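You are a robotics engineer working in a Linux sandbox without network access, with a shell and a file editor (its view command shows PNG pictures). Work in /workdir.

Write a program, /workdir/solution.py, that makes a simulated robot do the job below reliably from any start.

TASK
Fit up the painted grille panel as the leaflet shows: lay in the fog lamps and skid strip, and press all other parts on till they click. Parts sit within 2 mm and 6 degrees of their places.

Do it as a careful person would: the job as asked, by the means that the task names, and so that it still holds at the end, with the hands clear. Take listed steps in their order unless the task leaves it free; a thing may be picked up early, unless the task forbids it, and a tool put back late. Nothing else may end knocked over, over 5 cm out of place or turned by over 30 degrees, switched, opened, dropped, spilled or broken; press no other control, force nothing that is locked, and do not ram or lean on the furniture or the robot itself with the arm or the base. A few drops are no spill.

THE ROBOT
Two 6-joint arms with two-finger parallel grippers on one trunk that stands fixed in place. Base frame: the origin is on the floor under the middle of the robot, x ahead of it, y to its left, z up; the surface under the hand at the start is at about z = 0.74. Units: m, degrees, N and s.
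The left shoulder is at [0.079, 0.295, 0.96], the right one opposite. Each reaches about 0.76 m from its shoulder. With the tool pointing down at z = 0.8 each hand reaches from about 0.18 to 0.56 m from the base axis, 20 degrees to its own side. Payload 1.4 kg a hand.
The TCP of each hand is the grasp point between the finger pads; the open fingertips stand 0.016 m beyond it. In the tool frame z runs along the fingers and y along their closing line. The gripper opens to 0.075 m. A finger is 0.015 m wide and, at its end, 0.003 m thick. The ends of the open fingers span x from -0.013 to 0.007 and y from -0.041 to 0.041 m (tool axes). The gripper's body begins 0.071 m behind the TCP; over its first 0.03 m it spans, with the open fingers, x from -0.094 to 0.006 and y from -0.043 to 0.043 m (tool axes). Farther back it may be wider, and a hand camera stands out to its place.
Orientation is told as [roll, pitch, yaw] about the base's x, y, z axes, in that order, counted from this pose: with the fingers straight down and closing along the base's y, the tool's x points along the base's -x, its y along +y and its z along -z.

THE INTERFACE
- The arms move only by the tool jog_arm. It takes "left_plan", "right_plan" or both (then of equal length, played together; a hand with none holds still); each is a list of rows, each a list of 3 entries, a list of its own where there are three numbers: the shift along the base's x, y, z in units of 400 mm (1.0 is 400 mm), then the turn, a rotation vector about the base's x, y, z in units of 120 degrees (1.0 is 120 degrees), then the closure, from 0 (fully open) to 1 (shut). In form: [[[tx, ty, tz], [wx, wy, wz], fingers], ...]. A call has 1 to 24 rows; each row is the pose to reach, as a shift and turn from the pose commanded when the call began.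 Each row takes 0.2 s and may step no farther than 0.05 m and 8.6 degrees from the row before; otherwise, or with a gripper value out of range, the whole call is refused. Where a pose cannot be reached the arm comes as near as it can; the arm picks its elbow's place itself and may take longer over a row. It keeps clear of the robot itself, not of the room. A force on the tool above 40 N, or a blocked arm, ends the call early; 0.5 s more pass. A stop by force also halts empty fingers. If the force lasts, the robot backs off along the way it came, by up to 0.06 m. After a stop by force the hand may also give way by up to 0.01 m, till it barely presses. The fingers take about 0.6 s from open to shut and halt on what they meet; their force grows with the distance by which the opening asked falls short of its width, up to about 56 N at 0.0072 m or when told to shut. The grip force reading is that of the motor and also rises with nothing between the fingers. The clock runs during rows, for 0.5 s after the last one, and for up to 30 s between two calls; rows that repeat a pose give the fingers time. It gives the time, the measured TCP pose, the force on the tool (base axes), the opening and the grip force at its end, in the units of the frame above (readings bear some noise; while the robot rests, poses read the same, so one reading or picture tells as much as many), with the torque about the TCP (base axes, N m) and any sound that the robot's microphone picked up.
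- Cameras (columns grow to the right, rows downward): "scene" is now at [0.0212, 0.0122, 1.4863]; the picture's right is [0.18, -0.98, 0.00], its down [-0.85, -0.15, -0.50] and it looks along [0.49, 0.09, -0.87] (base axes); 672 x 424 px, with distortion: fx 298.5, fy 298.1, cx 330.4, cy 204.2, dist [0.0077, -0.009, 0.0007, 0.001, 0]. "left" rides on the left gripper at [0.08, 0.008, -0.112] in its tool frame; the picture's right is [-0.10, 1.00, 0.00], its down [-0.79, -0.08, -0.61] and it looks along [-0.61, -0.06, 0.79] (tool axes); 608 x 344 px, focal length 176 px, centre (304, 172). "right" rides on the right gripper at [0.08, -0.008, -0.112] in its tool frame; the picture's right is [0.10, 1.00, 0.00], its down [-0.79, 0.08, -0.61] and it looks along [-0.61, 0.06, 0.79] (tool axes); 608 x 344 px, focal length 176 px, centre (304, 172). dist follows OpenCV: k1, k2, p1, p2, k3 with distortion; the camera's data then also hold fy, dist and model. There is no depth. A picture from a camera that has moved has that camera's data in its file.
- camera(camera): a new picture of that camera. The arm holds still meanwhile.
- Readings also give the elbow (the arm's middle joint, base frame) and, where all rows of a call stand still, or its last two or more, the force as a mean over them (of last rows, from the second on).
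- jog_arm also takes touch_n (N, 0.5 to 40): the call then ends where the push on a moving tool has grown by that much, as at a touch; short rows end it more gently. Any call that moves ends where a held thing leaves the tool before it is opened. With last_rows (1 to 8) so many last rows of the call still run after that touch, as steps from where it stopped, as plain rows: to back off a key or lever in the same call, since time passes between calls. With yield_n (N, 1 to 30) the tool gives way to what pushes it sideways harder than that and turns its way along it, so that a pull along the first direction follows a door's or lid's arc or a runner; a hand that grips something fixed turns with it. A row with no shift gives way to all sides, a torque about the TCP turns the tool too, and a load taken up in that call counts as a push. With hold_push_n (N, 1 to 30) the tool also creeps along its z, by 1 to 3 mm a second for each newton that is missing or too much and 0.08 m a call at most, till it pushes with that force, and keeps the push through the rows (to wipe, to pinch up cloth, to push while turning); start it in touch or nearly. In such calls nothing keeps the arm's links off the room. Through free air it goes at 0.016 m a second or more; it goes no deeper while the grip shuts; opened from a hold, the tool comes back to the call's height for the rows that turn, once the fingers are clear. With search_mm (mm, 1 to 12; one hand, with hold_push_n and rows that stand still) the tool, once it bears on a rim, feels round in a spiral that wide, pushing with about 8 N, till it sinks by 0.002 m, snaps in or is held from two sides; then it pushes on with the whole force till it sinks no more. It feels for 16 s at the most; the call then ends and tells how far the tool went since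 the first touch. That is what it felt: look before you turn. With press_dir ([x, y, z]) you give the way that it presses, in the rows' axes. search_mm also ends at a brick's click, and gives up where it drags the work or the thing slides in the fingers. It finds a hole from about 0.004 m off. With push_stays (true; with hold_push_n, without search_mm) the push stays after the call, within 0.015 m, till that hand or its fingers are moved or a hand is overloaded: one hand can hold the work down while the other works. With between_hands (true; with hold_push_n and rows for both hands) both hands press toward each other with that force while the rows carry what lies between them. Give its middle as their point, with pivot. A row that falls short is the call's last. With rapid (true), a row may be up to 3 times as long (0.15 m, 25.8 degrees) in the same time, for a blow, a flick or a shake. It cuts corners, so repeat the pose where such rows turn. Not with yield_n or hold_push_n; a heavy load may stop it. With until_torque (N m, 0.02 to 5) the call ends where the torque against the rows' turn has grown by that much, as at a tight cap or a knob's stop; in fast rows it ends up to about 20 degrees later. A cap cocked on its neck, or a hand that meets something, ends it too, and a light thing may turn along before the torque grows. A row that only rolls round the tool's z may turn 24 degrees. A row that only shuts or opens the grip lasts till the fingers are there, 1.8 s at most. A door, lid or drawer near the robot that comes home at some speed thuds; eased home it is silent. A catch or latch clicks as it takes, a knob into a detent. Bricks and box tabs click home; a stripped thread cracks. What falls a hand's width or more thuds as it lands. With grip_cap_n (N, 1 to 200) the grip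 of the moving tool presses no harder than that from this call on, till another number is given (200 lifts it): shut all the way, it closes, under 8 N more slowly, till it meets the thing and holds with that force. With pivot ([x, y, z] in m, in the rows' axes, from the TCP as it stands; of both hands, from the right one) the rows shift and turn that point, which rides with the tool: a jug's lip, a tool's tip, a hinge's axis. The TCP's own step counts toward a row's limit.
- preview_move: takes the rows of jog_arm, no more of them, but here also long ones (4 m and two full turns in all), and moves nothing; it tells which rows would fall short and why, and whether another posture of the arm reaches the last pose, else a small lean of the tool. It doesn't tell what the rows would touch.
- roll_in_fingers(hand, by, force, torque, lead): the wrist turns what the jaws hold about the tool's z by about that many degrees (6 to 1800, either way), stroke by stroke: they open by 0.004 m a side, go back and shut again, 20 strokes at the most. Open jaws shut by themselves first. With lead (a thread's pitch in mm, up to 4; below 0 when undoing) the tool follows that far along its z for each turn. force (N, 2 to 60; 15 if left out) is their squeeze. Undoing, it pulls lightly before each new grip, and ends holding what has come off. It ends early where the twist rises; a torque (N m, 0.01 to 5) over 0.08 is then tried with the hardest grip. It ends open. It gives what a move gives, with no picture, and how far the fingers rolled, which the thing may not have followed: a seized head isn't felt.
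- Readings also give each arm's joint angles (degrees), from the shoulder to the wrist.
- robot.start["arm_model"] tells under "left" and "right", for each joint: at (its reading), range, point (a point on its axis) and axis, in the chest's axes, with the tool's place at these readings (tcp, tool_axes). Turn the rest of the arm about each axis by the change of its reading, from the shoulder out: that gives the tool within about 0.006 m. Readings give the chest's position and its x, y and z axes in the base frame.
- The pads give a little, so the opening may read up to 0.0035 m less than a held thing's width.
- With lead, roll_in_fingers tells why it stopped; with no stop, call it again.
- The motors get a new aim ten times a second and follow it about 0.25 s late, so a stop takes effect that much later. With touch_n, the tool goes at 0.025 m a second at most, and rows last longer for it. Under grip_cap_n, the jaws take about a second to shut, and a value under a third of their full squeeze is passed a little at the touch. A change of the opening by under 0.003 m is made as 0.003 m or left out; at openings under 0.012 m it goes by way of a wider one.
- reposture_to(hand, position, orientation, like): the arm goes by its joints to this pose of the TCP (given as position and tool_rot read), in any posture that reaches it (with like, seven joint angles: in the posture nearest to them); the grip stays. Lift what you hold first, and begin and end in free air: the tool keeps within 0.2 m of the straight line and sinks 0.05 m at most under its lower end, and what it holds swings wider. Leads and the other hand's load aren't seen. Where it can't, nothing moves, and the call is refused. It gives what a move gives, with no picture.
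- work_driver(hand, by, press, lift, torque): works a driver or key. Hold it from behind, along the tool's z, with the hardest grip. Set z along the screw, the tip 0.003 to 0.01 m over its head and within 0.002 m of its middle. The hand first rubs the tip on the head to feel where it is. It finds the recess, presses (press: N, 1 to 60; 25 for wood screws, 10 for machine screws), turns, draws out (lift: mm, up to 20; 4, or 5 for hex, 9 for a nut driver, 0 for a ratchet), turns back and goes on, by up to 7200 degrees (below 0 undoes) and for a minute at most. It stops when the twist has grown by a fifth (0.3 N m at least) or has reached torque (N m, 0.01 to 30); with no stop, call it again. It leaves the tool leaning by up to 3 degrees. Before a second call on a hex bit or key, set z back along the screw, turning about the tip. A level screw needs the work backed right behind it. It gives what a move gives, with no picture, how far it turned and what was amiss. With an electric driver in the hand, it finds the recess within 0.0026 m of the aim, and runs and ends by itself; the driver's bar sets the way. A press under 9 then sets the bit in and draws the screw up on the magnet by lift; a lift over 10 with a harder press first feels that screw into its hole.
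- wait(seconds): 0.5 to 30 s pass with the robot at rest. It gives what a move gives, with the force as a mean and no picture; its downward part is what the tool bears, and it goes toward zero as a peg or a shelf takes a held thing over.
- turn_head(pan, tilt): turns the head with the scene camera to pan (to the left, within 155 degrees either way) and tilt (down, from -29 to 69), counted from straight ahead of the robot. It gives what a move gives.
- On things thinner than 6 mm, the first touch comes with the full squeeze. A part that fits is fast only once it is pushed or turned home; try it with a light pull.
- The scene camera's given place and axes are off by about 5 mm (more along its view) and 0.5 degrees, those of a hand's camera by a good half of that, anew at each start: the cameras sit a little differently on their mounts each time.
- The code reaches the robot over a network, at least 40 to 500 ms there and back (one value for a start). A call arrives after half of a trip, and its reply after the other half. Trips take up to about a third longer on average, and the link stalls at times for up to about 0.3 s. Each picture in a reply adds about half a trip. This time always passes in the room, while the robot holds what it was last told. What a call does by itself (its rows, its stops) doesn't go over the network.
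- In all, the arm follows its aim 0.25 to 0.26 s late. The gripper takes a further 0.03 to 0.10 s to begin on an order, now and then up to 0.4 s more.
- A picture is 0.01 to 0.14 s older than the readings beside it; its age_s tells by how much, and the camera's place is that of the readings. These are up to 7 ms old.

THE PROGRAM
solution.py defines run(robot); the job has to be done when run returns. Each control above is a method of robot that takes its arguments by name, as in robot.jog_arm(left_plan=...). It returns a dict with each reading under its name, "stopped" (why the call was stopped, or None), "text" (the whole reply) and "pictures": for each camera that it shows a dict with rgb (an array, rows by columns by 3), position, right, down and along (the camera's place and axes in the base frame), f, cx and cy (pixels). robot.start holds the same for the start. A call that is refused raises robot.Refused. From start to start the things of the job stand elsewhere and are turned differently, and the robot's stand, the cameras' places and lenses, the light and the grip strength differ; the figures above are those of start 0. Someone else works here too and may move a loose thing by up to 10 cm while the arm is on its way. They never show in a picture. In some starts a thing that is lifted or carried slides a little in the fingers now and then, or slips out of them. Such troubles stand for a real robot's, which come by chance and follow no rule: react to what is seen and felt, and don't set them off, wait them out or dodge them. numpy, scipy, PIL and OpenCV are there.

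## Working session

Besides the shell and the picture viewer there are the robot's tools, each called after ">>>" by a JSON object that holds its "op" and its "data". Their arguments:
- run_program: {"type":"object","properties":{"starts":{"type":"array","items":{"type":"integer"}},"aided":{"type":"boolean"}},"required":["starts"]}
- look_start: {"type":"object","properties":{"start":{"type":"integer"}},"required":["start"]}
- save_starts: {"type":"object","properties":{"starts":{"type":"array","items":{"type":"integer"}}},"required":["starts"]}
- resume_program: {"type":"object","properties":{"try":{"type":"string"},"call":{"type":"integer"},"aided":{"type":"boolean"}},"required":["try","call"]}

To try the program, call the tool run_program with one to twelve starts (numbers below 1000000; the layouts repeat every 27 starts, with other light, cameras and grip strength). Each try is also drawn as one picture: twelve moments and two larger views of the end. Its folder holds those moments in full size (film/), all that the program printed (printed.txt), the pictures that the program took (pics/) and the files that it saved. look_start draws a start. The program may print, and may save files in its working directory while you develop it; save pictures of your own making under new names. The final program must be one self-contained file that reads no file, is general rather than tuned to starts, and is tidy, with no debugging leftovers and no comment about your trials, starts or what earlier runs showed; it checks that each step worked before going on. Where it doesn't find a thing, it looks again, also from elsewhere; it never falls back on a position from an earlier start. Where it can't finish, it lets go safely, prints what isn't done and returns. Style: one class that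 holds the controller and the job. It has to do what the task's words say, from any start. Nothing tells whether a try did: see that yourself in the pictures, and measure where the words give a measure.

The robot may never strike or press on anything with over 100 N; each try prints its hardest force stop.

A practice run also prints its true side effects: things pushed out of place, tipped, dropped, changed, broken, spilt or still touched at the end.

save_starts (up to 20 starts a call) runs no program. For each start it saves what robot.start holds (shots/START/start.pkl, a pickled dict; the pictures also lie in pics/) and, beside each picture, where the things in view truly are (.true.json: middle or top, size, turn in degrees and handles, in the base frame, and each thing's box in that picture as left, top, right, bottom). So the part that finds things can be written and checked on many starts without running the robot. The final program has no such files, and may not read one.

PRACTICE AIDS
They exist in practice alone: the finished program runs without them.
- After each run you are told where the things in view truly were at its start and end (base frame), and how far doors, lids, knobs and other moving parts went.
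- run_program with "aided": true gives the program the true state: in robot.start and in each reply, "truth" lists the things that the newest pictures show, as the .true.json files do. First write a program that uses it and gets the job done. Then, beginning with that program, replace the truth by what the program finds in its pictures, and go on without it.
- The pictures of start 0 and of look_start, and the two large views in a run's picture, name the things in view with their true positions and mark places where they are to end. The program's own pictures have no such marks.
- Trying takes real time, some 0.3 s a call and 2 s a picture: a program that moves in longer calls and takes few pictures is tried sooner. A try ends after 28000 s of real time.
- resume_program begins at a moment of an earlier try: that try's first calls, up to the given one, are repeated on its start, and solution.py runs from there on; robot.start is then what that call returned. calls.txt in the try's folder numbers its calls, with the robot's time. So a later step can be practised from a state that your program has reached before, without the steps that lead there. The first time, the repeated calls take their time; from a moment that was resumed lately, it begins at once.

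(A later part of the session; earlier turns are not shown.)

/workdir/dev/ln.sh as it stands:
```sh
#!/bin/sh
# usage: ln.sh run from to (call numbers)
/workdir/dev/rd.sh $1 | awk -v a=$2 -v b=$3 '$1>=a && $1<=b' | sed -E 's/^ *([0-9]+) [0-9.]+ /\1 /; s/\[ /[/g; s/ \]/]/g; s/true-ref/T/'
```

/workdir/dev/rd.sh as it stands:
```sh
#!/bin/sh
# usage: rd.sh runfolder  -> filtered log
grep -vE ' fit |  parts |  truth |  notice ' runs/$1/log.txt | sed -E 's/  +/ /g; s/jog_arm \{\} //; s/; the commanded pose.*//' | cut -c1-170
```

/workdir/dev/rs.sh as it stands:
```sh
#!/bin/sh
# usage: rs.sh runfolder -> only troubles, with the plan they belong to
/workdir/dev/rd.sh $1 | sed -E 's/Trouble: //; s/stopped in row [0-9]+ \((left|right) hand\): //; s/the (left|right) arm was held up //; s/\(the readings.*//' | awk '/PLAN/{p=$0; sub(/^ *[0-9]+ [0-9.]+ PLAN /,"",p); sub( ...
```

>>> {"op": "run_program", "data": {"starts": [1023,1024,1026,1029,1031,1035,1037,1038,1042,1045,1048,1052], "aided": true}}

```text
start 1023: the program ran to its end; ended at 2338 s after 1161 calls; force stops 0; side effects: none; picture: runs/033_start1023/film.png
truly, at the start (base frame, m): fog lamp middle [0.454, 0.4, 0.758], turned 30.0 degrees; fog lamp middle [0.335, 0.614, 0.758], turned -147.0 degrees; skid strip middle [0.486, -0.322, 0.746], turned -86.0 degrees; longest chrome slat middle [0.263, 0.254, 0.747], turned -91.0 degrees; long chrome slat middle [0.384, 0.057, 0.747], turned -92.0 degrees; short chrome slat middle [0.324, 0.001, 0.747], turned -90.0 degrees; shortest chrome slat middle [0.363, 0.262, 0.747], turned -74.0 degrees; lamp ring middle [0.305, 0.52, 0.749], turned -142.0 degrees; lamp ring middle [0.689, 0.35, 0.749], turned 8.0 degrees; running lamp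 middle [0.311, 0.427, 0.749], turned -51.0 degrees; running lamp middle [0.62, 0.539, 0.749], turned -123.0 degrees; parking sensor middle [0.633, 0.049, 0.75], turned -141.0 degrees; parking sensor middle [0.744, -0.225, 0.75], turned -9.0 degrees; radar cover middle [0.283, -0.09, 0.748], turned 79.0 degrees; front camera middle [0.535, -0.204, 0.751], turned -46.0 degrees; towing eye cover middle [0.654, -0.154, 0.748], turned -86.0 degrees
truly, at the end (base frame, m): fog lamp middle [0.527, -0.047, 0.776], turned 151.0 degrees; fog lamp middle [0.483, 0.322, 0.776], turned 154.0 degrees; skid strip middle [0.418, 0.127, 0.777], turned 97.0 degrees; longest chrome slat middle [0.577, 0.146, 0.779], turned -83.0 degrees; long chrome slat middle [0.549, 0.143, 0.779], turned -83.0 degrees; short chrome slat middle [0.521, 0.14, 0.779], turned -83.0 degrees; shortest chrome slat middle [0.493, 0.136, 0.779], turned 97.0 degrees; lamp ring middle [0.483, 0.323, 0.783], turned 168.0 degrees; lamp ring middle [0.527, -0.047, 0.783], turned -5.0 degrees; running lamp middle [0.549, 0.332, 0.776], turned -83.0 degrees; running lamp middle [0.593, -0.041, 0.776], turned 97.0 degrees; parking sensor middle [0.455, 0.257, 0.772], turned -156.0 degrees; parking sensor middle [0.484, 0.01, 0.772], turned 92.0 degrees; radar cover middle [0.448, 0.192, 0.775], turned 97.0 degrees; front camera middle [0.455, 0.132, 0.775], turned 96.0 degrees; towing eye cover middle [0.462, 0.072, 0.775], turned -110.0 degrees

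start 1024: the program ran to its end; ended at 2551 s after 1272 calls; force stops 0; side effects: none; picture: runs/033_start1024/film.png
truly, at the start (base frame, m): fog lamp middle [0.32, 0.249, 0.758], turned -104.0 degrees; fog lamp middle [0.64, 0.049, 0.758], turned 2.0 degrees; skid strip middle [0.407, -0.623, 0.746], turned 156.0 degrees; longest chrome slat middle [0.262, -0.012, 0.747], turned -92.0 degrees; long chrome slat middle [0.304, -0.274, 0.747], turned 90.0 degrees; short chrome slat middle [0.266, -0.262, 0.747], turned -89.0 degrees; shortest chrome slat middle [0.349, -0.007, 0.747], turned -89.0 degrees; lamp ring middle [0.425, 0.166, 0.749], turned 22.0 degrees; lamp ring middle [0.285, 0.163, 0.749], turned 124.0 degrees; running lamp middle [0.451, 0.241, 0.749], turned -174.0 degrees; running lamp middle [0.358, 0.33, 0.749], turned -154.0 degrees; parking sensor middle [0.21, -0.352, 0.75], turned 68.0 degrees; parking sensor middle [0.644, -0.299, 0.75], turned 166.0 degrees; radar cover middle [0.65, -0.118, 0.748], turned 140.0 degrees; front camera middle [0.595, -0.459, 0.751], turned -15.0 degrees; towing eye cover middle [0.642, -0.411, 0.748], turned -93.0 degrees
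truly, at the end (base frame, m): fog lamp middle [0.483, 0.038, 0.776], turned 66.0 degrees; fog lamp middle [0.465, -0.334, 0.776], turned -63.0 degrees; skid strip middle [0.393, -0.144, 0.779], turned -93.0 degrees; longest chrome slat middle [0.546, -0.151, 0.779], turned 87.0 degrees; long chrome slat middle [0.518, -0.15, 0.779], turned 87.0 degrees; short chrome slat middle [0.49, -0.149, 0.779], turned -93.0 degrees; shortest chrome slat middle [0.462, -0.147, 0.779], turned -93.0 degrees; lamp ring middle [0.483, 0.038, 0.783], turned 19.0 degrees; lamp ring middle [0.465, -0.334, 0.783], turned 168.0 degrees; running lamp middle [0.531, -0.339, 0.776], turned -93.0 degrees; running lamp middle [0.549, 0.037, 0.776], turned -93.0 degrees; parking sensor middle [0.444, -0.022, 0.772], turned 164.0 degrees; parking sensor middle [0.432, -0.27, 0.772], turned 170.0 degrees; radar cover middle [0.427, -0.086, 0.775], turned 87.0 degrees; front camera middle [0.424, -0.145, 0.775], turned 86.0 degrees; towing eye cover middle [0.421, -0.205, 0.775], turned -69.0 degrees

start 1026: the program ran to its end; ended at 2310 s after 709 calls; force stops 0; side effects: none; picture: runs/033_start1026/film.png
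truly, at the start (base frame, m): fog lamp middle [0.41, 0.502, 0.758], turned -97.0 degrees; fog lamp middle [0.271, 0.518, 0.758], turned 159.0 degrees; skid strip middle [0.457, -0.327, 0.746], turned 3.0 degrees; longest chrome slat middle [0.283, 0.222, 0.747], turned 88.0 degrees; long chrome slat middle [0.324, -0.047, 0.747], turned -82.0 degrees; short chrome slat middle [0.401, -0.177, 0.747], turned 7.0 degrees; shortest chrome slat middle [0.367, 0.075, 0.747], turned 96.0 degrees; lamp ring middle [0.545, 0.39, 0.749], turned 129.0 degrees; lamp ring middle [0.384, 0.355, 0.749], turned 76.0 degrees; running lamp middle [0.443, 0.574, 0.749], turned -1.0 degrees; running lamp middle [0.235, 0.173, 0.749], turned 96.0 degrees; parking sensor middle [0.621, 0.161, 0.75], turned -51.0 degrees; parking sensor middle [0.464, -0.256, 0.75], turned -4.0 degrees; radar cover middle [0.616, 0.063, 0.748], turned -98.0 degrees; front camera middle [0.582, -0.163, 0.751], turned -16.0 degrees; towing eye cover middle [0.271, -0.242, 0.748], turned 130.0 degrees
truly, at the end (base frame, m): fog lamp middle [0.41, 0.502, 0.758], turned -97.0 degrees; fog lamp middle [0.271, 0.518, 0.758], turned 159.0 degrees; skid strip middle [0.457, -0.327, 0.746], turned 3.0 degrees; longest chrome slat middle [0.556, 0.11, 0.779], turned 96.0 degrees; long chrome slat middle [0.528, 0.107, 0.779], turned -84.0 degrees; short chrome slat middle [0.5, 0.104, 0.779], turned 96.0 degrees; shortest chrome slat middle [0.357, 0.206, 0.747], turned 95.0 degrees; lamp ring middle [0.545, 0.39, 0.749], turned 129.0 degrees; lamp ring middle [0.384, 0.355, 0.749], turned 76.0 degrees; running lamp middle [0.443, 0.574, 0.749], turned -1.0 degrees; running lamp middle [0.235, 0.173, 0.749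], turned 96.0 degrees; parking sensor middle [0.621, 0.161, 0.75], turned -51.0 degrees; parking sensor middle [0.464, -0.256, 0.75], turned -4.0 degrees; radar cover middle [0.616, 0.063, 0.748], turned -98.0 degrees; front camera middle [0.582, -0.163, 0.751], turned -16.0 degrees; towing eye cover middle [0.271, -0.242, 0.748], turned 130.0 degrees

start 1029: the program ran to its end; ended at 2450 s after 942 calls; force stops 0; side effects: none; picture: runs/033_start1029/film.png
truly, at the start (base frame, m): fog lamp middle [0.713, 0.08, 0.758], turned 59.0 degrees; fog lamp middle [0.733, 0.304, 0.758], turned -52.0 degrees; skid strip middle [0.567, -0.449, 0.746], turned -3.0 degrees; longest chrome slat middle [0.342, 0.219, 0.747], turned -92.0 degrees; long chrome slat middle [0.379, -0.045, 0.747], turned -85.0 degrees; short chrome slat middle [0.35, -0.065, 0.747], turned 95.0 degrees; shortest chrome slat middle [0.403, 0.069, 0.747], turned -82.0 degrees; lamp ring middle [0.425, 0.304, 0.749], turned -135.0 degrees; lamp ring middle [0.523, 0.406, 0.749], turned -151.0 degrees; running lamp middle [0.654, 0.291, 0.749], turned 88.0 degrees; running lamp middle [0.314, 0.426, 0.749], turned 15.0 degrees; parking sensor middle [0.697, 0.001, 0.75], turned -162.0 degrees; parking sensor middle [0.687, -0.207, 0.75], turned -154.0 degrees; radar cover middle [0.478, -0.246, 0.748], turned 174.0 degrees; front camera middle [0.329, -0.393, 0.751], turned -53.0 degrees; towing eye cover middle [0.358, -0.465, 0.748], turned 3.0 degrees
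truly, at the end (base frame, m): fog lamp middle [0.524, 0.2, 0.776], turned 146.0 degrees; fog lamp middle [0.559, -0.17, 0.776], turned -72.0 degrees; skid strip middle [0.567, -0.449, 0.746], turned -3.0 degrees; longest chrome slat middle [0.613, 0.022, 0.779], turned -85.0 degrees; long chrome slat middle [0.586, 0.019, 0.779], turned -85.0 degrees; short chrome slat middle [0.558, 0.016, 0.779], turned 95.0 degrees; shortest chrome slat middle [0.53, 0.014, 0.779], turned -85.0 degrees; lamp ring middle [0.559, -0.17, 0.783], turned 103.0 degrees; lamp ring middle [0.524, 0.2, 0.783], turned -5.0 degrees; running lamp middle [0.625, -0.166, 0.776], turned 95.0 degrees; running lamp middle [0.59, 0.208, 0.776], turned 95.0 degrees; parking sensor middle [0.764, -0.006, 0.75], turned -139.0 degrees; parking sensor middle [0.518, -0.112, 0.772], turned -119.0 degrees; radar cover middle [0.478, -0.246, 0.748], turned 174.0 degrees; front camera middle [0.329, -0.393, 0.751], turned -53.0 degrees; towing eye cover middle [0.358, -0.465, 0.748], turned 3.0 degrees

start 1031: the program ran to its end; ended at 2479 s after 1103 calls; force stops 0; side effects: none; picture: runs/033_start1031/film.png
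truly, at the start (base frame, m): fog lamp middle [0.457, 0.374, 0.758], turned -24.0 degrees; fog lamp middle [0.695, 0.438, 0.758], turned -128.0 degrees; skid strip middle [0.492, -0.457, 0.746], turned 1.0 degrees; longest chrome slat middle [0.344, 0.116, 0.747], turned -84.0 degrees; long chrome slat middle [0.301, -0.002, 0.747], turned -88.0 degrees; short chrome slat middle [0.414, -0.089, 0.747], turned 79.0 degrees; shortest chrome slat middle [0.411, 0.121, 0.747], turned -79.0 degrees; lamp ring middle [0.443, 0.259, 0.749], turned 27.0 degrees; lamp ring middle [0.631, 0.249, 0.749], turned -113.0 degrees; running lamp middle [0.382, 0.435, 0.749], turned 115.0 degrees; running lamp middle [0.364, 0.322, 0.749], turned -80.0 degrees; parking sensor middle [0.334, -0.22, 0.75], turned 55.0 degrees; parking sensor middle [0.605, -0.407, 0.75], turned 126.0 degrees; radar cover middle [0.398, -0.255, 0.748], turned 125.0 degrees; front camera middle [0.531, -0.276, 0.751], turned -59.0 degrees; towing eye cover middle [0.737, -0.281, 0.748], turned 17.0 degrees
truly, at the end (base frame, m): fog lamp middle [0.542, 0.165, 0.776], turned 159.0 degrees; fog lamp middle [0.548, -0.207, 0.776], turned 140.0 degrees; skid strip middle [0.457, -0.022, 0.777], turned 91.0 degrees; longest chrome slat middle [0.617, -0.02, 0.779], turned -89.0 degrees; long chrome slat middle [0.589, -0.02, 0.779], turned -89.0 degrees; short chrome slat middle [0.561, -0.021, 0.779], turned -89.0 degrees; shortest chrome slat middle [0.533, -0.021, 0.779], turned -89.0 degrees; lamp ring middle [0.542, 0.165, 0.783], turned 79.0 degrees; lamp ring middle [0.548, -0.207, 0.783], turned -17.0 degrees; running lamp middle [0.614, -0.208, 0.776], turned -89.0 degrees; running lamp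 middle [0.608, 0.168, 0.776], turned -89.0 degrees; parking sensor middle [0.511, -0.145, 0.772], turned 127.0 degrees; parking sensor middle [0.507, 0.103, 0.772], turned -140.0 degrees; radar cover middle [0.494, 0.039, 0.775], turned 91.0 degrees; front camera middle [0.495, -0.021, 0.775], turned 91.0 degrees; towing eye cover middle [0.496, -0.081, 0.775], turned 15.0 degrees

start 1035: the program ran to its end; ended at 2211 s after 1076 calls; force stops 0; side effects: none; picture: runs/033_start1035/film.png
truly, at the start (base frame, m): fog lamp middle [0.473, 0.398, 0.758], turned -162.0 degrees; fog lamp middle [0.603, 0.408, 0.758], turned 7.0 degrees; skid strip middle [0.57, -0.414, 0.746], turned 0.0 degrees; longest chrome slat middle [0.385, 0.139, 0.747], turned 87.0 degrees; long chrome slat middle [0.416, -0.122, 0.747], turned -88.0 degrees; short chrome slat middle [0.371, -0.123, 0.747], turned -91.0 degrees; shortest chrome slat middle [0.444, 0.102, 0.747], turned -92.0 degrees; lamp ring middle [0.525, 0.317, 0.749], turned 167.0 degrees; lamp ring middle [0.766, 0.366, 0.749], turned 173.0 degrees; running lamp middle [0.617, 0.317, 0.749], turned 0.0 degrees; running lamp middle [0.424, 0.486, 0.749], turned -37.0 degrees; parking sensor middle [0.562, -0.308, 0.75], turned 131.0 degrees; parking sensor middle [0.511, -0.273, 0.75], turned -95.0 degrees; radar cover middle [0.76, -0.224, 0.748], turned -7.0 degrees; front camera middle [0.502, -0.511, 0.751], turned -147.0 degrees; towing eye cover middle [0.685, -0.337, 0.748], turned -173.0 degrees
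truly, at the end (base frame, m): fog lamp middle [0.584, 0.201, 0.776], turned -135.0 degrees; fog lamp middle [0.58, -0.171, 0.776], turned -21.0 degrees; skid strip middle [0.57, -0.414, 0.746], turned 0.0 degrees; longest chrome slat middle [0.654, 0.014, 0.779], turned 89.0 degrees; long chrome slat middle [0.626, 0.014, 0.779], turned -91.0 degrees; short chrome slat middle [0.598, 0.015, 0.779], turned 89.0 degrees; shortest chrome slat middle [0.57, 0.015, 0.779], turned -91.0 degrees; lamp ring middle [0.584, 0.201, 0.783], turned 4.0 degrees; lamp ring middle [0.58, -0.171, 0.783], turned -124.0 degrees; running lamp middle [0.646, -0.174, 0.776], turned -91.0 degrees; running lamp middle [0.65, 0.202, 0.776], turned -91.0 degrees; parking sensor middle [0.544, -0.109, 0.772], turned 162.0 degrees; parking sensor middle [0.547, 0.139, 0.772], turned -1.0 degrees; radar cover middle [0.414, 0.005, 0.752], turned 43.0 degrees; front camera middle [0.532, 0.015, 0.775], turned 89.0 degrees; towing eye cover middle [0.531, -0.045, 0.775], turned -154.0 degrees

start 1037: the program ran to its end; ended at 2166 s after 934 calls; force stops 0; side effects: none; picture: runs/033_start1037/film.png
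truly, at the start (base frame, m): fog lamp middle [0.676, 0.255, 0.758], turned -93.0 degrees; fog lamp middle [0.596, 0.466, 0.758], turned -154.0 degrees; skid strip middle [0.53, -0.316, 0.746], turned 2.0 degrees; longest chrome slat middle [0.37, 0.332, 0.747], turned -93.0 degrees; long chrome slat middle [0.353, 0.079, 0.747], turned -87.0 degrees; short chrome slat middle [0.297, 0.039, 0.747], turned -95.0 degrees; shortest chrome slat middle [0.306, 0.3, 0.747], turned -112.0 degrees; lamp ring middle [0.571, 0.599, 0.749], turned 104.0 degrees; lamp ring middle [0.359, 0.639, 0.749], turned -117.0 degrees; running lamp middle [0.474, 0.593, 0.749], turned -19.0 degrees; running lamp middle [0.525, 0.488, 0.749], turned -70.0 degrees; parking sensor middle [0.656, 0.13, 0.75], turned -70.0 degrees; parking sensor middle [0.545, -0.07, 0.75], turned -49.0 degrees; radar cover middle [0.276, -0.278, 0.748], turned -170.0 degrees; front camera middle [0.695, 0.001, 0.751], turned 133.0 degrees; towing eye cover middle [0.439, -0.094, 0.748], turned -144.0 degrees
truly, at the end (base frame, m): fog lamp middle [0.519, -0.005, 0.776], turned -98.0 degrees; fog lamp middle [0.524, 0.367, 0.776], turned 168.0 degrees; skid strip middle [0.434, 0.183, 0.777], turned 89.0 degrees; longest chrome slat middle [0.594, 0.18, 0.779], turned -91.0 degrees; long chrome slat middle [0.566, 0.181, 0.779], turned 89.0 degrees; short chrome slat middle [0.538, 0.181, 0.779], turned 89.0 degrees; shortest chrome slat middle [0.51, 0.182, 0.779], turned 89.0 degrees; lamp ring middle [0.52, -0.005, 0.783], turned 65.0 degrees; lamp ring middle [0.525, 0.367, 0.783], turned -105.0 degrees; running lamp middle [0.586, -0.008, 0.776], turned -91.0 degrees; running lamp middle [0.591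, 0.368, 0.776], turned -91.0 degrees; parking sensor middle [0.488, 0.306, 0.772], turned -65.0 degrees; parking sensor middle [0.484, 0.058, 0.772], turned -105.0 degrees; radar cover middle [0.473, 0.242, 0.775], turned -91.0 degrees; front camera middle [0.472, 0.182, 0.775], turned 89.0 degrees; towing eye cover middle [0.471, 0.122, 0.775], turned -115.0 degrees

start 1038: the program ran to its end; ended at 2568 s after 1199 calls; force stops 1, the hardest at 40 N; side effects: none; picture: runs/033_start1038/film.png
truly, at the start (base frame, m): fog lamp middle [0.574, 0.31, 0.758], turned 47.0 degrees; fog lamp middle [0.209, 0.452, 0.758], turned 142.0 degrees; skid strip middle [0.369, -0.372, 0.746], turned 6.0 degrees; longest chrome slat middle [0.194, 0.277, 0.747], turned -83.0 degrees; long chrome slat middle [0.18, 0.02, 0.747], turned -89.0 degrees; short chrome slat middle [0.238, -0.065, 0.747], turned -84.0 degrees; shortest chrome slat middle [0.291, 0.147, 0.747], turned -78.0 degrees; lamp ring middle [0.385, 0.408, 0.749], turned 113.0 degrees; lamp ring middle [0.572, 0.545, 0.749], turned -141.0 degrees; running lamp middle [0.633, 0.479, 0.749], turned -162.0 degrees; running lamp middle [0.267, 0.32, 0.749], turned 120.0 degrees; parking sensor middle [0.447, -0.452, 0.75], turned 43.0 degrees; parking sensor middle [0.551, -0.221, 0.75], turned -57.0 degrees; radar cover middle [0.472, -0.292, 0.748], turned 19.0 degrees; front camera middle [0.394, -0.283, 0.751], turned -46.0 degrees; towing eye cover middle [0.369, -0.163, 0.748], turned -145.0 degrees
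truly, at the end (base frame, m): fog lamp middle [0.403, 0.272, 0.776], turned 104.0 degrees; fog lamp middle [0.436, -0.098, 0.776], turned -17.0 degrees; skid strip middle [0.341, 0.081, 0.779], turned 95.0 degrees; longest chrome slat middle [0.491, 0.094, 0.779], turned 95.0 degrees; long chrome slat middle [0.464, 0.091, 0.779], turned -85.0 degrees; short chrome slat middle [0.436, 0.089, 0.779], turned -85.0 degrees; shortest chrome slat middle [0.408, 0.086, 0.779], turned -85.0 degrees; lamp ring middle [0.403, 0.273, 0.783], turned -59.0 degrees; lamp ring middle [0.436, -0.098, 0.783], turned -88.0 degrees; running lamp middle [0.502, -0.094, 0.776], turned 95.0 degrees; running lamp middle [0.469, 0.281, 0.776], turned 95.0 degrees; parking sensor middle [0.373, 0.208, 0.772], turned 118.0 degrees; parking sensor middle [0.395, -0.039, 0.772], turned -173.0 degrees; radar cover middle [0.365, 0.143, 0.775], turned 95.0 degrees; front camera middle [0.37, 0.083, 0.775], turned 94.0 degrees; towing eye cover middle [0.375, 0.023, 0.775], turned 82.0 degrees

start 1042: the program ran to its end; ended at 1975 s after 917 calls; force stops 0; side effects: none; picture: runs/033_start1042/film.png
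truly, at the start (base frame, m): fog lamp middle [0.472, 0.463, 0.758], turned 18.0 degrees; fog lamp middle [0.714, 0.333, 0.758], turned -36.0 degrees; skid strip middle [0.348, -0.435, 0.746], turned -5.0 degrees; longest chrome slat middle [0.263, 0.232, 0.747], turned -99.0 degrees; long chrome slat middle [0.26, -0.111, 0.747], turned 84.0 degrees; short chrome slat middle [0.21, -0.119, 0.747], turned -88.0 degrees; shortest chrome slat middle [0.323, 0.208, 0.747], turned -79.0 degrees; lamp ring middle [0.564, 0.329, 0.749], turned -18.0 degrees; lamp ring middle [0.368, 0.348, 0.749], turned -88.0 degrees; running lamp middle [0.649, 0.431, 0.749], turned -93.0 degrees; running lamp middle [0.465, 0.321, 0.749], turned 111.0 degrees; parking sensor middle [0.603, -0.139, 0.75], turned -3.0 degrees; parking sensor middle [0.376, -0.368, 0.75], turned -77.0 degrees; radar cover middle [0.544, -0.411, 0.748], turned -120.0 degrees; front camera middle [0.453, -0.291, 0.751], turned 139.0 degrees; towing eye cover middle [0.342, -0.531, 0.748], turned 23.0 degrees
truly, at the end (base frame, m): fog lamp middle [0.461, 0.179, 0.776], turned -21.0 degrees; fog lamp middle [0.429, -0.192, 0.776], turned -75.0 degrees; skid strip middle [0.357, 0.001, 0.777], turned 85.0 degrees; longest chrome slat middle [0.517, -0.013, 0.779], turned -95.0 degrees; long chrome slat middle [0.489, -0.011, 0.779], turned 85.0 degrees; short chrome slat middle [0.461, -0.008, 0.779], turned -95.0 degrees; shortest chrome slat middle [0.433, -0.006, 0.779], turned -95.0 degrees; lamp ring middle [0.461, 0.178, 0.783], turned 96.0 degrees; lamp ring middle [0.429, -0.192, 0.783], turned -56.0 degrees; running lamp middle [0.494, -0.2, 0.776], turned 85.0 degrees; running lamp middle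 [0.527, 0.175, 0.776], turned -95.0 degrees; parking sensor middle [0.42, 0.12, 0.772], turned 12.0 degrees; parking sensor middle [0.398, -0.127, 0.772], turned 56.0 degrees; radar cover middle [0.4, 0.057, 0.775], turned -95.0 degrees; front camera middle [0.395, -0.003, 0.775], turned 85.0 degrees; towing eye cover middle [0.39, -0.062, 0.775], turned 0.0 degrees

start 1045: the program ran to its end; ended at 1810 s after 883 calls; force stops 0; side effects: none; picture: runs/033_start1045/film.png
truly, at the start (base frame, m): fog lamp middle [0.29, 0.223, 0.758], turned -10.0 degrees; fog lamp middle [0.31, 0.313, 0.758], turned 0.0 degrees; skid strip middle [0.407, -0.52, 0.746], turned 1.0 degrees; longest chrome slat middle [0.242, 0.027, 0.747], turned -94.0 degrees; long chrome slat middle [0.295, -0.239, 0.747], turned -87.0 degrees; short chrome slat middle [0.234, -0.229, 0.747], turned -92.0 degrees; shortest chrome slat middle [0.315, 0.079, 0.747], turned 103.0 degrees; lamp ring middle [0.449, 0.263, 0.749], turned -108.0 degrees; lamp ring middle [0.558, 0.237, 0.749], turned -163.0 degrees; running lamp middle [0.38, 0.367, 0.749], turned 106.0 degrees; running lamp middle [0.476, 0.392, 0.749], turned -1.0 degrees; parking sensor middle [0.68, -0.429, 0.75], turned -116.0 degrees; parking sensor middle [0.571, -0.321, 0.75], turned -38.0 degrees; radar cover middle [0.455, -0.403, 0.748], turned 104.0 degrees; front camera middle [0.427, -0.584, 0.751], turned 94.0 degrees; towing eye cover middle [0.297, -0.045, 0.748], turned -49.0 degrees
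truly, at the end (base frame, m): fog lamp middle [0.463, -0.27, 0.776], turned -166.0 degrees; fog lamp middle [0.457, 0.102, 0.776], turned 17.0 degrees; skid strip middle [0.372, -0.085, 0.777], turned 91.0 degrees; longest chrome slat middle [0.532, -0.083, 0.779], turned 91.0 degrees; long chrome slat middle [0.504, -0.083, 0.779], turned -89.0 degrees; short chrome slat middle [0.476, -0.084, 0.779], turned -89.0 degrees; shortest chrome slat middle [0.448, -0.084, 0.779], turned 91.0 degrees; lamp ring middle [0.458, 0.102, 0.783], turned -68.0 degrees; lamp ring middle [0.463, -0.27, 0.783], turned 140.0 degrees; running lamp middle [0.524, 0.105, 0.776], turned 91.0 degrees; running lamp middle [0.529, -0.271, 0.776], turned -89.0 degrees; parking sensor middle [0.426, -0.208, 0.772], turned 179.0 degrees; parking sensor middle [0.423, 0.04, 0.772], turned 18.0 degrees; radar cover middle [0.409, -0.024, 0.775], turned -89.0 degrees; front camera middle [0.41, -0.084, 0.775], turned 91.0 degrees; towing eye cover middle [0.411, -0.144, 0.775], turned -45.0 degrees

start 1048: the program ran to its end; ended at 1403 s after 555 calls; force stops 0; side effects: none; picture: runs/033_start1048/film.png
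truly, at the start (base frame, m): fog lamp middle [0.619, 0.261, 0.758], turned -122.0 degrees; fog lamp middle [0.735, 0.225, 0.758], turned 125.0 degrees; skid strip middle [0.673, -0.553, 0.746], turned -8.0 degrees; longest chrome slat middle [0.368, 0.023, 0.747], turned -92.0 degrees; long chrome slat middle [0.462, -0.066, 0.747], turned 93.0 degrees; short chrome slat middle [0.379, -0.233, 0.747], turned -88.0 degrees; shortest chrome slat middle [0.419, -0.092, 0.747], turned 97.0 degrees; lamp ring middle [0.759, 0.115, 0.749], turned -134.0 degrees; lamp ring middle [0.704, 0.359, 0.749], turned -141.0 degrees; running lamp middle [0.465, 0.259, 0.749], turned -176.0 degrees; running lamp middle [0.414, 0.191, 0.749], turned -113.0 degrees; parking sensor middle [0.615, -0.424, 0.75], turned -18.0 degrees; parking sensor middle [0.418, -0.258, 0.75], turned -92.0 degrees; radar cover middle [0.384, -0.527, 0.748], turned 94.0 degrees; front camera middle [0.539, -0.424, 0.751], turned 180.0 degrees; towing eye cover middle [0.34, -0.281, 0.748], turned 103.0 degrees
truly, at the end (base frame, m): fog lamp middle [0.619, 0.261, 0.758], turned -122.0 degrees; fog lamp middle [0.735, 0.225, 0.758], turned 125.0 degrees; skid strip middle [0.673, -0.553, 0.746], turned -8.0 degrees; longest chrome slat middle [0.656, -0.085, 0.779], turned 92.0 degrees; long chrome slat middle [0.46, -0.18, 0.746], turned 95.0 degrees; short chrome slat middle [0.373, -0.233, 0.747], turned -91.0 degrees; shortest chrome slat middle [0.421, -0.094, 0.746], turned 96.0 degrees; lamp ring middle [0.549, 0.217, 0.749], turned 151.0 degrees; lamp ring middle [0.704, 0.359, 0.749], turned -141.0 degrees; running lamp middle [0.465, 0.259, 0.749], turned -176.0 degrees; running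 lamp middle [0.414, 0.191, 0.749], turned -113.0 degrees; parking sensor middle [0.615, -0.424, 0.75], turned -18.0 degrees; parking sensor middle [0.396, -0.259, 0.75], turned -107.0 degrees; radar cover middle [0.384, -0.527, 0.748], turned 94.0 degrees; front camera middle [0.539, -0.424, 0.751], turned 180.0 degrees; towing eye cover middle [0.34, -0.281, 0.748], turned 103.0 degrees

start 1052: the program ran to its end; ended at 2213 s after 955 calls; force stops 0; side effects: none; picture: runs/033_start1052/film.png
truly, at the start (base frame, m): fog lamp middle [0.646, 0.175, 0.758], turned 99.0 degrees; fog lamp middle [0.692, 0.305, 0.758], turned 106.0 degrees; skid strip middle [0.581, -0.487, 0.746], turned -100.0 degrees; longest chrome slat middle [0.334, 0.155, 0.747], turned -89.0 degrees; long chrome slat middle [0.342, -0.19, 0.747], turned -90.0 degrees; short chrome slat middle [0.284, -0.181, 0.747], turned -107.0 degrees; shortest chrome slat middle [0.372, 0.126, 0.747], turned -91.0 degrees; lamp ring middle [0.563, 0.243, 0.749], turned -85.0 degrees; lamp ring middle [0.55, 0.363, 0.749], turned -78.0 degrees; running lamp middle [0.457, 0.241, 0.749], turned -133.0 degrees; running lamp middle [0.388, 0.275, 0.749], turned -109.0 degrees; parking sensor middle [0.633, 0.002, 0.75], turned -70.0 degrees; parking sensor middle [0.641, -0.075, 0.75], turned 21.0 degrees; radar cover middle [0.51, -0.418, 0.748], turned -4.0 degrees; front camera middle [0.31, -0.544, 0.751], turned 91.0 degrees; towing eye cover middle [0.431, -0.611, 0.748], turned 126.0 degrees
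truly, at the end (base frame, m): fog lamp middle [0.525, 0.108, 0.776], turned 157.0 degrees; fog lamp middle [0.506, -0.264, 0.776], turned -177.0 degrees; skid strip middle [0.428, -0.073, 0.777], turned 87.0 degrees; longest chrome slat middle [0.588, -0.082, 0.779], turned -93.0 degrees; long chrome slat middle [0.56, -0.08, 0.779], turned 87.0 degrees; short chrome slat middle [0.532, -0.079, 0.779], turned 87.0 degrees; shortest chrome slat middle [0.504, -0.077, 0.779], turned -93.0 degrees; lamp ring middle [0.525, 0.108, 0.783], turned -89.0 degrees; lamp ring middle [0.507, -0.264, 0.783], turned 7.0 degrees; running lamp middle [0.572, -0.269, 0.776], turned 87.0 degrees; running lamp middle [0.591, 0.107, 0.776], turned -93.0 degrees; parking sensor middle [0.486, 0.048, 0.772], turned -175.0 degrees; parking sensor middle [0.474, -0.2, 0.772], turned 64.0 degrees; radar cover middle [0.469, -0.016, 0.775], turned 87.0 degrees; front camera middle [0.466, -0.075, 0.775], turned 87.0 degrees; towing eye cover middle [0.463, -0.135, 0.775], turned 118.0 degrees
```

```bash
cd /workdir
for s in 1023 1024 1026 1029 1031 1035 1037 1038 1042 1045 1048 1052; do echo "== $s"; dev/rs.sh 033_start$s | grep -v LOOKROUND | cut -c1-165 | awk 'NR<=5||/END/'; done
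```

```text
== 1023
 173 423.6 (the held thing left the tool <picked #43> s3 left cost 3 at [280.5 70.5] [ 0 8 -86] -> [ 0 8 96] w12 seat #40
 401 864.2 the fog lamp doesn't go in. <at #103> fog left cost 8 at [462. 397.5] [ 0 -28 77] -> [ 0 -28 -39] w48 seat #80
1161 2337.4 END fitted 20 clicks 17 fails 5 real 1892 cpu 125
== 1024
 402 787.0 the running lamp isn't where it was seen. <sight #104> run left cost 35 at [456. 244.5] [0 0 6] -> [ 0 0 -116] w16 STOP [320.6 -36.8] #103
 839 1637.0 the push rivet doesn't go in. <at #208> rivet right cost 14 at [ 404.9 -420.6] [ 0 -39 -9] -> [ 0 36 162] w16 seat #186 
 928 1824.7 the push rivet doesn't go in. <at #230> rivet right cost 14 at [ 403.1 -418.7] [ 0 -39 -14] -> [ 0 36 147] w16 seat #210 
1012 2005.3 the push rivet doesn't go in. <at #252> rivet right cost 14 at [ 565.8 -498.4] [ 0 -39 24] -> [ 0 36 147] w16 seat #232 
1097 2180.2 the push rivet doesn't go in. <at #275> rivet right cost 14 at [ 409.2 -424.2] [ 0 -39 -12] -> [ 0 36 132] w16 seat #254 
1272 2551.0 END fitted 16 clicks 13 fails 8 real 2365 cpu 128
== 1026
 117 356.3 the fingers don't get round the shortest chrome slat. <sight #32> s1 left cost 227 at [361.5 166.5] [ 0 0 -86] -> [ 0 0 -7] w12 STOP [406.2 412.1] #29
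 709 2310.1 END fitted 3 clicks 3 fails 20 real 1789 cpu 476
== 1029
 128 361.6 (the held thing left the tool <picked #26> sens left cost 170 at [684. 37.5] [ -3 -46 -19] -> [ -3 -46 -81] w21 STOP [489.2 324.3] #25
 164 459.9 the fingers missed the push rivet. <sight #33> rivet right cost 124 at [ 427.6 -101.7] [ 1 -41 11] -> [ 2 -12 98] w29 STOP [ 423.8 -226.8] #31 
 176 501.1 the push rivet isn't where it was seen. <sight #36> rivet left cost 136 at [427.2 -94.5] [ -3 -41 8] -> [ 0 -27 -154] w30 STOP [290.1 -5.1] #35 
 260 685.0 (the held thing left the tool <picked #55> s3 left cost 22 at [372. -43.5] [ 0 -36 -85] -> [ 0 -36 -84] w12 seat #52
 942 2449.4 END fitted 11 clicks 9 fails 12 real 1788 cpu 230
== 1031
 558 1291.3 (the held thing left the tool <picked #130> run right cost 32 at [373.5 165. ] [ 0 -28 11] -> [ 0 -28 1] w72 seat #127
 871 1974.3 (the held thing left the tool <sight #200> strip right cost 4 at [ 498. -450.] [ 0 -8 1] -> [ 0 -8 91] w24 seat #198
1103 2478.5 END fitted 20 clicks 17 fails 3 real 1944 cpu 123
== 1035
 61 149.3 (the held thing left the tool <picked #17> radar right cost 228 at [ 762. -225.] [ -7 -49 19] -> [ -7 -49 44] w32 STOP [ 574.4 -359.6] #16
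 817 1690.8 the radar cover isn't where it was seen. <sight #178> radar right cost 19 at [ 366. -403.5] [ 0 -36 -110] -> [ 0 -36 -1] w46 seat #177
 918 1876.5 the radar cover doesn't go in. <at #210> radar right cost 19 at [ 367.5 -403.5] [ 0 -36 68] -> [ 0 -36 -1] w46 seat #179
 959 1971.1 the fingers missed the radar cover. <sight #218> radar left cost 2 at [415.5 10.5] [ 0 12 46] -> [ 0 12 89] w24 seat #216
 974 1999.6 the fingers missed the radar cover. <sight #221> radar left cost 2 at [414. 9.] [ 0 12 -135] -> [ 0 12 89] w24 seat #219
1076 2211.3 END fitted 14 clicks 12 fails 8 real 1813 cpu 120
== 1037
 195 487.8 the shortest chrome slat isn't where it was seen. <sight #48> s1 left cost 0 at [297. 297.] [ 0 0 69] -> [ 0 0 -91] w12 seat #47
 934 2164.8 END fitted 20 clicks 17 fails 2 real 1674 cpu 90
== 1038
 58 162.5 (the force on the tool passed its limit at 40 N  <at #19> rivet right cost 69 at [552.6 -37.7] [ 0 -33 43] -> [ 0 -33 90] w16 STOP [243.1 62.5] #16 
 919 1956.9 the push rivet doesn't go in. <at #221> rivet right cost 16 at [ 474.5 -216.2] [ 0 -39 101] -> [ 0 36 140] w16 seat #200 
1001 2136.1 the push rivet doesn't go in. <at #242> rivet right cost 16 at [ 327.8 -474.5] [ 0 -39 -67] -> [ 0 36 -85] w16 seat #223 
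1033 2203.1 the seat of the push rivet isn't in sight. <at #249> rivet right cost 19 at [ 479. -217.7] [ 0 35 -79] -> [ 0 -40 140] w16 seat #244 
1064 2269.8 the seat of the push rivet isn't in sight. <at #256> rivet right cost 19 at [ 478.6 -217.5] [ 0 35 -84] -> [ 0 -40 125] w16 seat #251 
1199 2567.7 END fitted 16 clicks 13 fails 8 real 2241 cpu 125
== 1042
 501 1094.8 the parking sensor isn't where it was seen. <sight #122> sens right cost 15 at [ 601.5 -138. ] [ 0 24 -98] -> [ 0 24 -65] w22 seat #121
 917 1974.3 END fitted 20 clicks 17 fails 1 real 1637 cpu 92
== 1045
 883 1810.1 END fitted 20 clicks 17 fails 0 real 1490 cpu 99
== 1048
 145 416.3 the long chrome slat isn't where it was seen. <sight #33> s3 right cost 80 at [ 442.5 -175.5] [ 0 -12 87] -> [ 0 -12 -27] w12 STOP [ 461. -646.7] #32
 291 724.3 the longest chrome slat doesn't go in. <at #75> s4 right cost 57 at [ 426. -130.5] [ 0 12 -83] -> [ 20 11 -84] w12 seat #42 
 310 762.2 the fingers missed the longest chrome slat. <sight #79> s4 right cost 67 at [ 429. -130.5] [ 0 12 -84] -> [ 24 11 -83] w12 seat #77 
 420 1049.3 the fingers missed the long chrome slat. <sight #109> s3 right cost 72 at [ 472.5 -225. ] [ 0 -40 96] -> [-16 -39 102] w12 seat #107
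 441 1099.7 the fingers missed the long chrome slat. <sight #113> s3 left cost 81 at [ 471. -223.5] [ 0 -36 -84] -> [ 24 -34 -102] w12 seat #111
 555 1402.7 END fitted 1 clicks 1 fails 20 real 1207 cpu 231
== 1052
 329 795.5 (the held thing left the tool <picked #78> fog right cost 0 at [ 360. -126.] [ 0 0 43] -> [ 0 0 73] w48 seat #75
 955 2212.7 END fitted 20 clicks 17 fails 1 real 1734 cpu 105
```

```bash
cd /workdir && for s in 1024 1038; do dev/ln.sh 033_start$s 1 2000 | awk '/PLAN strip/{p=1} p{print} /inserted strip/{exit}' | cut -c1-150 | tail -16; done
```

```text
730 PLAN strip right cost 3 at [411. -624.] [0 -4 -24] -> [0 -4 87] w24 seat #176 T [-4. 1. -0.] yaw 156 tilt 0
733 sight #177 [0.9 0.9 16.9 -0.1 0.1 0.3] T [-5. -0.1 -0.] yaw 156 tilt 0
735 felt -0.8 True
736 sight #178 [-0.9 0.4 -6.4 -0.1 0.2 -0.1] T [-5.4 -0.2 -0.] yaw 156 tilt 0
740 picked #179 gap 23.2 grip [-0. 0.1 0.3 -0.1 0.4 -0.2] T [-5.6 -0.9 0.3] yaw 156 tilt 0
744 #180 at [-0.2 0.5 17.2 0.2 -0. -0.1] Fz -2 T [-5. -0.8 19.] yaw -93 tilt 0
746 #181 at [-0.7 2.2 6.2 0.2 0.3 0.] Fz 0 T [-7. -0.8 7.] yaw -93 tilt 0
750 #182 at [0.5 -6.1 1.8 -0.7 -0.1 -0.1] Fz 5 T [1. -0.8 3.] yaw -93 tilt 1
752 #183 at [-2.3 -7.2 2.1 -1.8 -2.6 0.4] Fz 2 T [0. -0.8 3.] yaw -93 tilt 2
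754 #184 at [0.8 -4.4 1.4 -0.5 4.1 -0.9] Fz 3 T [-1. 0.2 3.] yaw -94 tilt 2
756 #185 at [-0. -4.3 1.4 -0.5 4.3 -0.8] Fz 3 T [-1. 0.2 3.] yaw -94 tilt 2
756 inserted strip
811 PLAN strip right cost 3 at [369. -370.5] [0 -4 6] -> [0 -4 95] w24 seat #190 T [0. -1.5 -0.] yaw 6 tilt 0
814 sight #191 [0.3 0.5 18.2 -0.3 0. 0.1] T [0.4 -0.8 -0.] yaw 6 tilt 0
816 felt -0.4 True
817 sight #192 [-1.3 0.2 -5.4 -0.1 0.1 -0.1] T [0.2 -0.8 -0.] yaw 6 tilt 0
822 picked #193 gap 23.0 grip [-0.2 0.1 0.3 0. -0.2 -0.1] T [0. -0.3 -0.2] yaw 6 tilt 0
825 #194 at [0.5 1. 17.9 0.3 -0.1 0.1] Fz 1 T [-0.1 -0.8 19.] yaw 95 tilt 0
827 #195 at [-1.3 1.8 4.4 0.3 0.4 0.1] Fz -0 T [-0.1 -1.8 4.] yaw 95 tilt 1
831 #196 at [1.3 -6. 2.7 -0.5 -0.3 0.2] Fz 4 T [6.9 1.2 3.] yaw 95 tilt 1
833 #197 at [-0. -4.1 2.2 -1.7 -3.2 0.9] Fz 3 T [4.9 -0.8 3.] yaw 96 tilt 3
835 #198 at [0.3 -3.8 2.8 0.5 4.1 -0.] Fz 2 T [4.9 0.2 3.] yaw 95 tilt 1
837 #199 at [-0.1 -3.8 2.8 0.5 4.2 0.1] Fz 3 T [4.9 0.2 3.] yaw 95 tilt 1
837 inserted strip
```

```bash
cd /workdir && for f in runs/02[378]*/log.txt runs/03[03]*/log.txt; do grep -a "PLAN\| at \[.*Fz\|inserted" $f | awk -v f=${f:5:13} '/PLAN strip/{p=1;s="";next} /PLAN/{p=0} p&&/Fz/{a=$0; sub(/.* at \[ */,"",a); sub(/\].*/,"",a); split(a,v," "); n++; s=s" ("v[1]","v[2]","v[3]")"} /inserted strip/{print f,substr(s,index(s,")")+1,150)}'; done | tail -42
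```

```text
023_start170/  (-1.6,1.5,5.2) (-1.6,-0.3,0.5) (-1.,-10.7,0.4) (-1.3,0.9,1.4)
023_start171/  (-0.1,2.4,6.1) (-2.6,-6.2,2.2) (18.7,-4.7,2.) (-0.5,-0.5,10.3) (16.8,-6.2,2.1) (2.8,-0.4,1.1) (-0.6,1.7,5.5) (-1.4,1.2,1.9)
023_start178/  (-0.9,0.,7.4) (0.4,-4.6,1.7) (0.3,-4.3,1.6) (13.,-1.5,1.4) (0.1,-0.5,1.8) (0.4,0.1,-0.5) (-0.5,0.9,1.1) (-0.8,1.1,1.)
023_start180/  (-0.7,0.8,7.9) (0.1,-0.2,-0.4) (-0.,-0.1,-0.1) (-2.6,-1.,1.)
027_start191/  (-1.2,1.4,6.5) (2.4,-0.4,0.9) (-1.,0.8,5.) (3.,1.6,1.5) (-0.8,0.7,6.2) (0.4,-0.5,-0.5) (0.6,0.1,0.9) (-0.8,2.,6.6) (-0.8,1.6,6.3)
027_start194/  (-0.6,1.3,7.6) (0.4,-0.5,-0.9) (0.4,0.4,0.1) (-0.8,0.3,-0.5) (0.1,-0.1,-0.9)
027_start195/  (-0.6,1.1,8.) (0.,-0.5,-0.1) (-0.,-0.1,0.2) (-0.5,0.1,0.3) (-0.2,-0.,0.2)
027_start199/  (-1.7,1.2,5.9) (3.6,-4.7,2.) (0.1,-4.3,1.5) (0.5,-4.2,2.1) (0.1,-4.2,2.1) (0.4,-5.1,1.7) (0.5,-4.2,1.9) (-2.4,-2.8,1.3) (0.8,-2.1,0.6)
027_start205/  (-0.5,1.1,8.1) (0.5,-0.3,-0.4) (-0.5,0.3,0.4) (-0.3,0.1,0.8) (-1.3,0.5,2.)
027_start210/  (-1.,1.3,7.1) (0.7,-0.5,2.2) (17.3,-0.6,2.5) (-0.5,-0.,1.1) (0.,0.2,1.) (-0.4,0.3,1.4)
027_start211/  (-2.2,1.3,6.1) (0.3,0.4,-1.1) (3.3,-0.3,-1.1) (-0.3,0.3,0.9) (3.5,-0.4,-1.5) (1.7,-4.6,1.6) (17.4,-7.4,1.7) (-0.1,-0.,4.1) (20.6,-5.3,1.8) (2.8,0.3,0
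027_start212/  (-2.4,2.1,7.5) (0.8,-0.3,1.9) (19.6,-0.4,1.9) (-0.9,0.7,2.9) (0.4,-0.7,-0.5) (0.2,-0.7,-0.3)
027_start215/  (-1.4,2.4,6.6) (1.5,-0.3,2.2) (-1.1,0.1,1.3) (2.3,1.6,0.2) (-0.6,0.3,0.4)
028_start198/  (-1.3,0.4,7.5) (0.,-0.1,0.2) (-1.8,1.3,4.6) (-0.4,0.6,1.3) (-1.4,1.,2.1)
028_start200/  (-2.2,-0.2,6.3) (0.3,1.3,2.) (20.8,-0.9,-0.4) (-0.3,2.2,7.2) (1.7,-1.2,-1.3) (1.1,-0.2,0.6)
028_start201/  (-0.8,0.8,6.9) (0.4,-0.1,-0.6) (-0.1,-0.,-0.6) (0.1,-0.5,0.) (-0.1,-0.5,0.2)
028_start205/  (0.3,1.7,7.8) (0.1,-3.5,1.8) (0.4,-3.6,1.3) (0.4,-3.6,1.9) (0.,-3.6,2.1)
028_start216/  (-0.7,3.,4.7) (-0.4,-0.3,-0.3) (2.,-1.1,-2.3) (-0.5,2.2,7.) (-0.1,1.4,4.7)
028_start220/  (-2.7,1.5,4.7) (1.1,-6.5,1.8) (1.3,-6.4,1.7) (-1.6,-1.9,5.9) (0.,-2.2,2.2)
028_start223/  (-0.7,1.,8.1) (0.5,-0.8,-0.6) (0.,-0.8,-0.7) (3.,2.,-0.3) (0.1,-0.3,0.2)
028_start224/  (-1.5,0.1,7.1) (0.3,-0.3,-1.1) (0.6,0.2,-0.2) (-1.1,1.,2.1) (-0.2,0.6,0.8)
028_start229/  (1.1,1.6,7.2) (1.,-7.7,1.7) (0.5,-4.9,1.3) (14.7,1.,2.6) (0.4,-0.2,-0.9) (1.,-5.7,1.4) (0.5,-3.5,0.9) (20.,-2.3,1.1) (0.4,-0.5,0.9) (1.1,-4.9,0.8) (0
028_start230/  (-1.8,1.6,6.4) (-1.5,-0.5,0.9) (0.8,-0.1,-0.7) (-0.3,1.,3.9) (0.2,0.7,3.)
030_start1012  (0.5,1.2,8.5) (-1.3,-0.6,0.6) (-0.8,0.9,4.) (-1.1,1.,1.4) (-0.7,0.8,1.2)
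030_start1013  (-0.6,0.7,7.2) (-0.7,-0.4,1.) (1.6,0.1,-0.7) (-0.1,1.5,4.1) (0.6,0.4,1.3)
030_start1014  (0.4,2.,6.7) (-0.9,-5.5,1.9) (-16.1,-5.9,2.) (0.3,-4.7,2.) (0.3,-1.8,0.6) (0.7,-2.,0.3)
030_start1015  (-0.9,1.5,6.7) (0.2,-0.7,-1.2) (-2.,-1.1,-0.9) (-0.1,0.7,0.8) (-1.2,1.1,2.4)
030_start1016  (-0.6,1.9,7.7) (-0.,-0.5,-1.) (0.8,-0.6,-1.2) (-0.,1.4,4.4) (0.2,1.3,3.9)
030_start1017  (-0.9,1.4,4.8) (1.7,-0.6,1.1) (-0.5,-0.1,-0.3) (-0.3,-0.4,-0.1) (-0.6,-0.4,0.)
030_start1018  (0.3,1.2,7.1) (0.,-0.4,-0.7) (0.2,-0.4,-0.8) (0.5,0.4,-0.1) (-0.3,0.7,1.2)
030_start1019  (-0.5,1.2,7.5) (-0.8,-0.2,-0.2) (-1.4,0.1,-0.3) (-0.,-0.3,-0.3) (-0.3,-0.3,-0.3)
030_start1020  (-1.5,1.3,6.8) (0.4,-0.3,-0.7) (-0.8,0.1,-0.1) (0.4,-0.5,-0.6) (0.2,-0.3,-0.2)
030_start1022  (-1.6,1.1,6.5) (-0.1,-0.3,-1.1) (0.7,-0.7,-1.5) (0.1,0.6,2.9) (0.5,0.3,2.4)
030_start1025  (-0.2,0.9,7.) (-0.1,-0.5,-0.6) (0.9,-0.4,1.7) (-3.1,-0.1,5.6) (0.8,-0.3,1.5) (-3.,-0.6,0.7) (0.8,-0.4,1.7) (-3.,-0.4,5.7) (0.7,-0.3,2.1) (-1.7,-5.2,2
033_start1023  (-3.8,2.8,5.6) (2.3,-3.7,2.4) (0.2,-1.,6.4) (25.7,-3.4,0.9) (1.,-0.5,7.1) (3.2,-3.9,2.3) (0.1,-0.1,6.) (24.4,-5.3,2.4) (0.5,-2.4,7.3) (1.1,-3.9,2.1) 
033_start1024  (-0.7,2.2,6.2) (0.5,-6.1,1.8) (-2.3,-7.2,2.1) (0.8,-4.4,1.4) (-0.,-4.3,1.4)
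033_start1031  (-2.,3.4,4.9) (1.,-4.8,2.) (-1.1,-2.3,5.5) (1.2,-4.7,1.6) (1.,-4.7,1.6)
033_start1037  (-2.7,1.7,3.1) (-0.1,-0.6,-0.9) (1.1,-0.5,-0.7) (-0.6,3.4,11.1) (0.1,1.9,6.)
033_start1038  (-1.3,1.8,4.4) (1.3,-6.,2.7) (-0.,-4.1,2.2) (0.3,-3.8,2.8) (-0.1,-3.8,2.8)
033_start1042  (-2.1,2.5,4.6) (0.9,-0.5,-0.9) (0.3,-0.3,-0.7) (0.3,0.5,-0.1) (-0.5,0.7,0.9)
033_start1045  (-1.3,3.1,5.8) (0.1,-0.5,0.9) (-0.4,-0.3,1.1) (2.8,0.4,1.2) (-0.1,-0.1,1.8)
033_start1052  (-1.1,2.,6.8) (0.2,-0.4,-1.) (-0.6,0.5,1.6) (0.4,0.1,-0.2) (-0.3,0.4,0.3)
```

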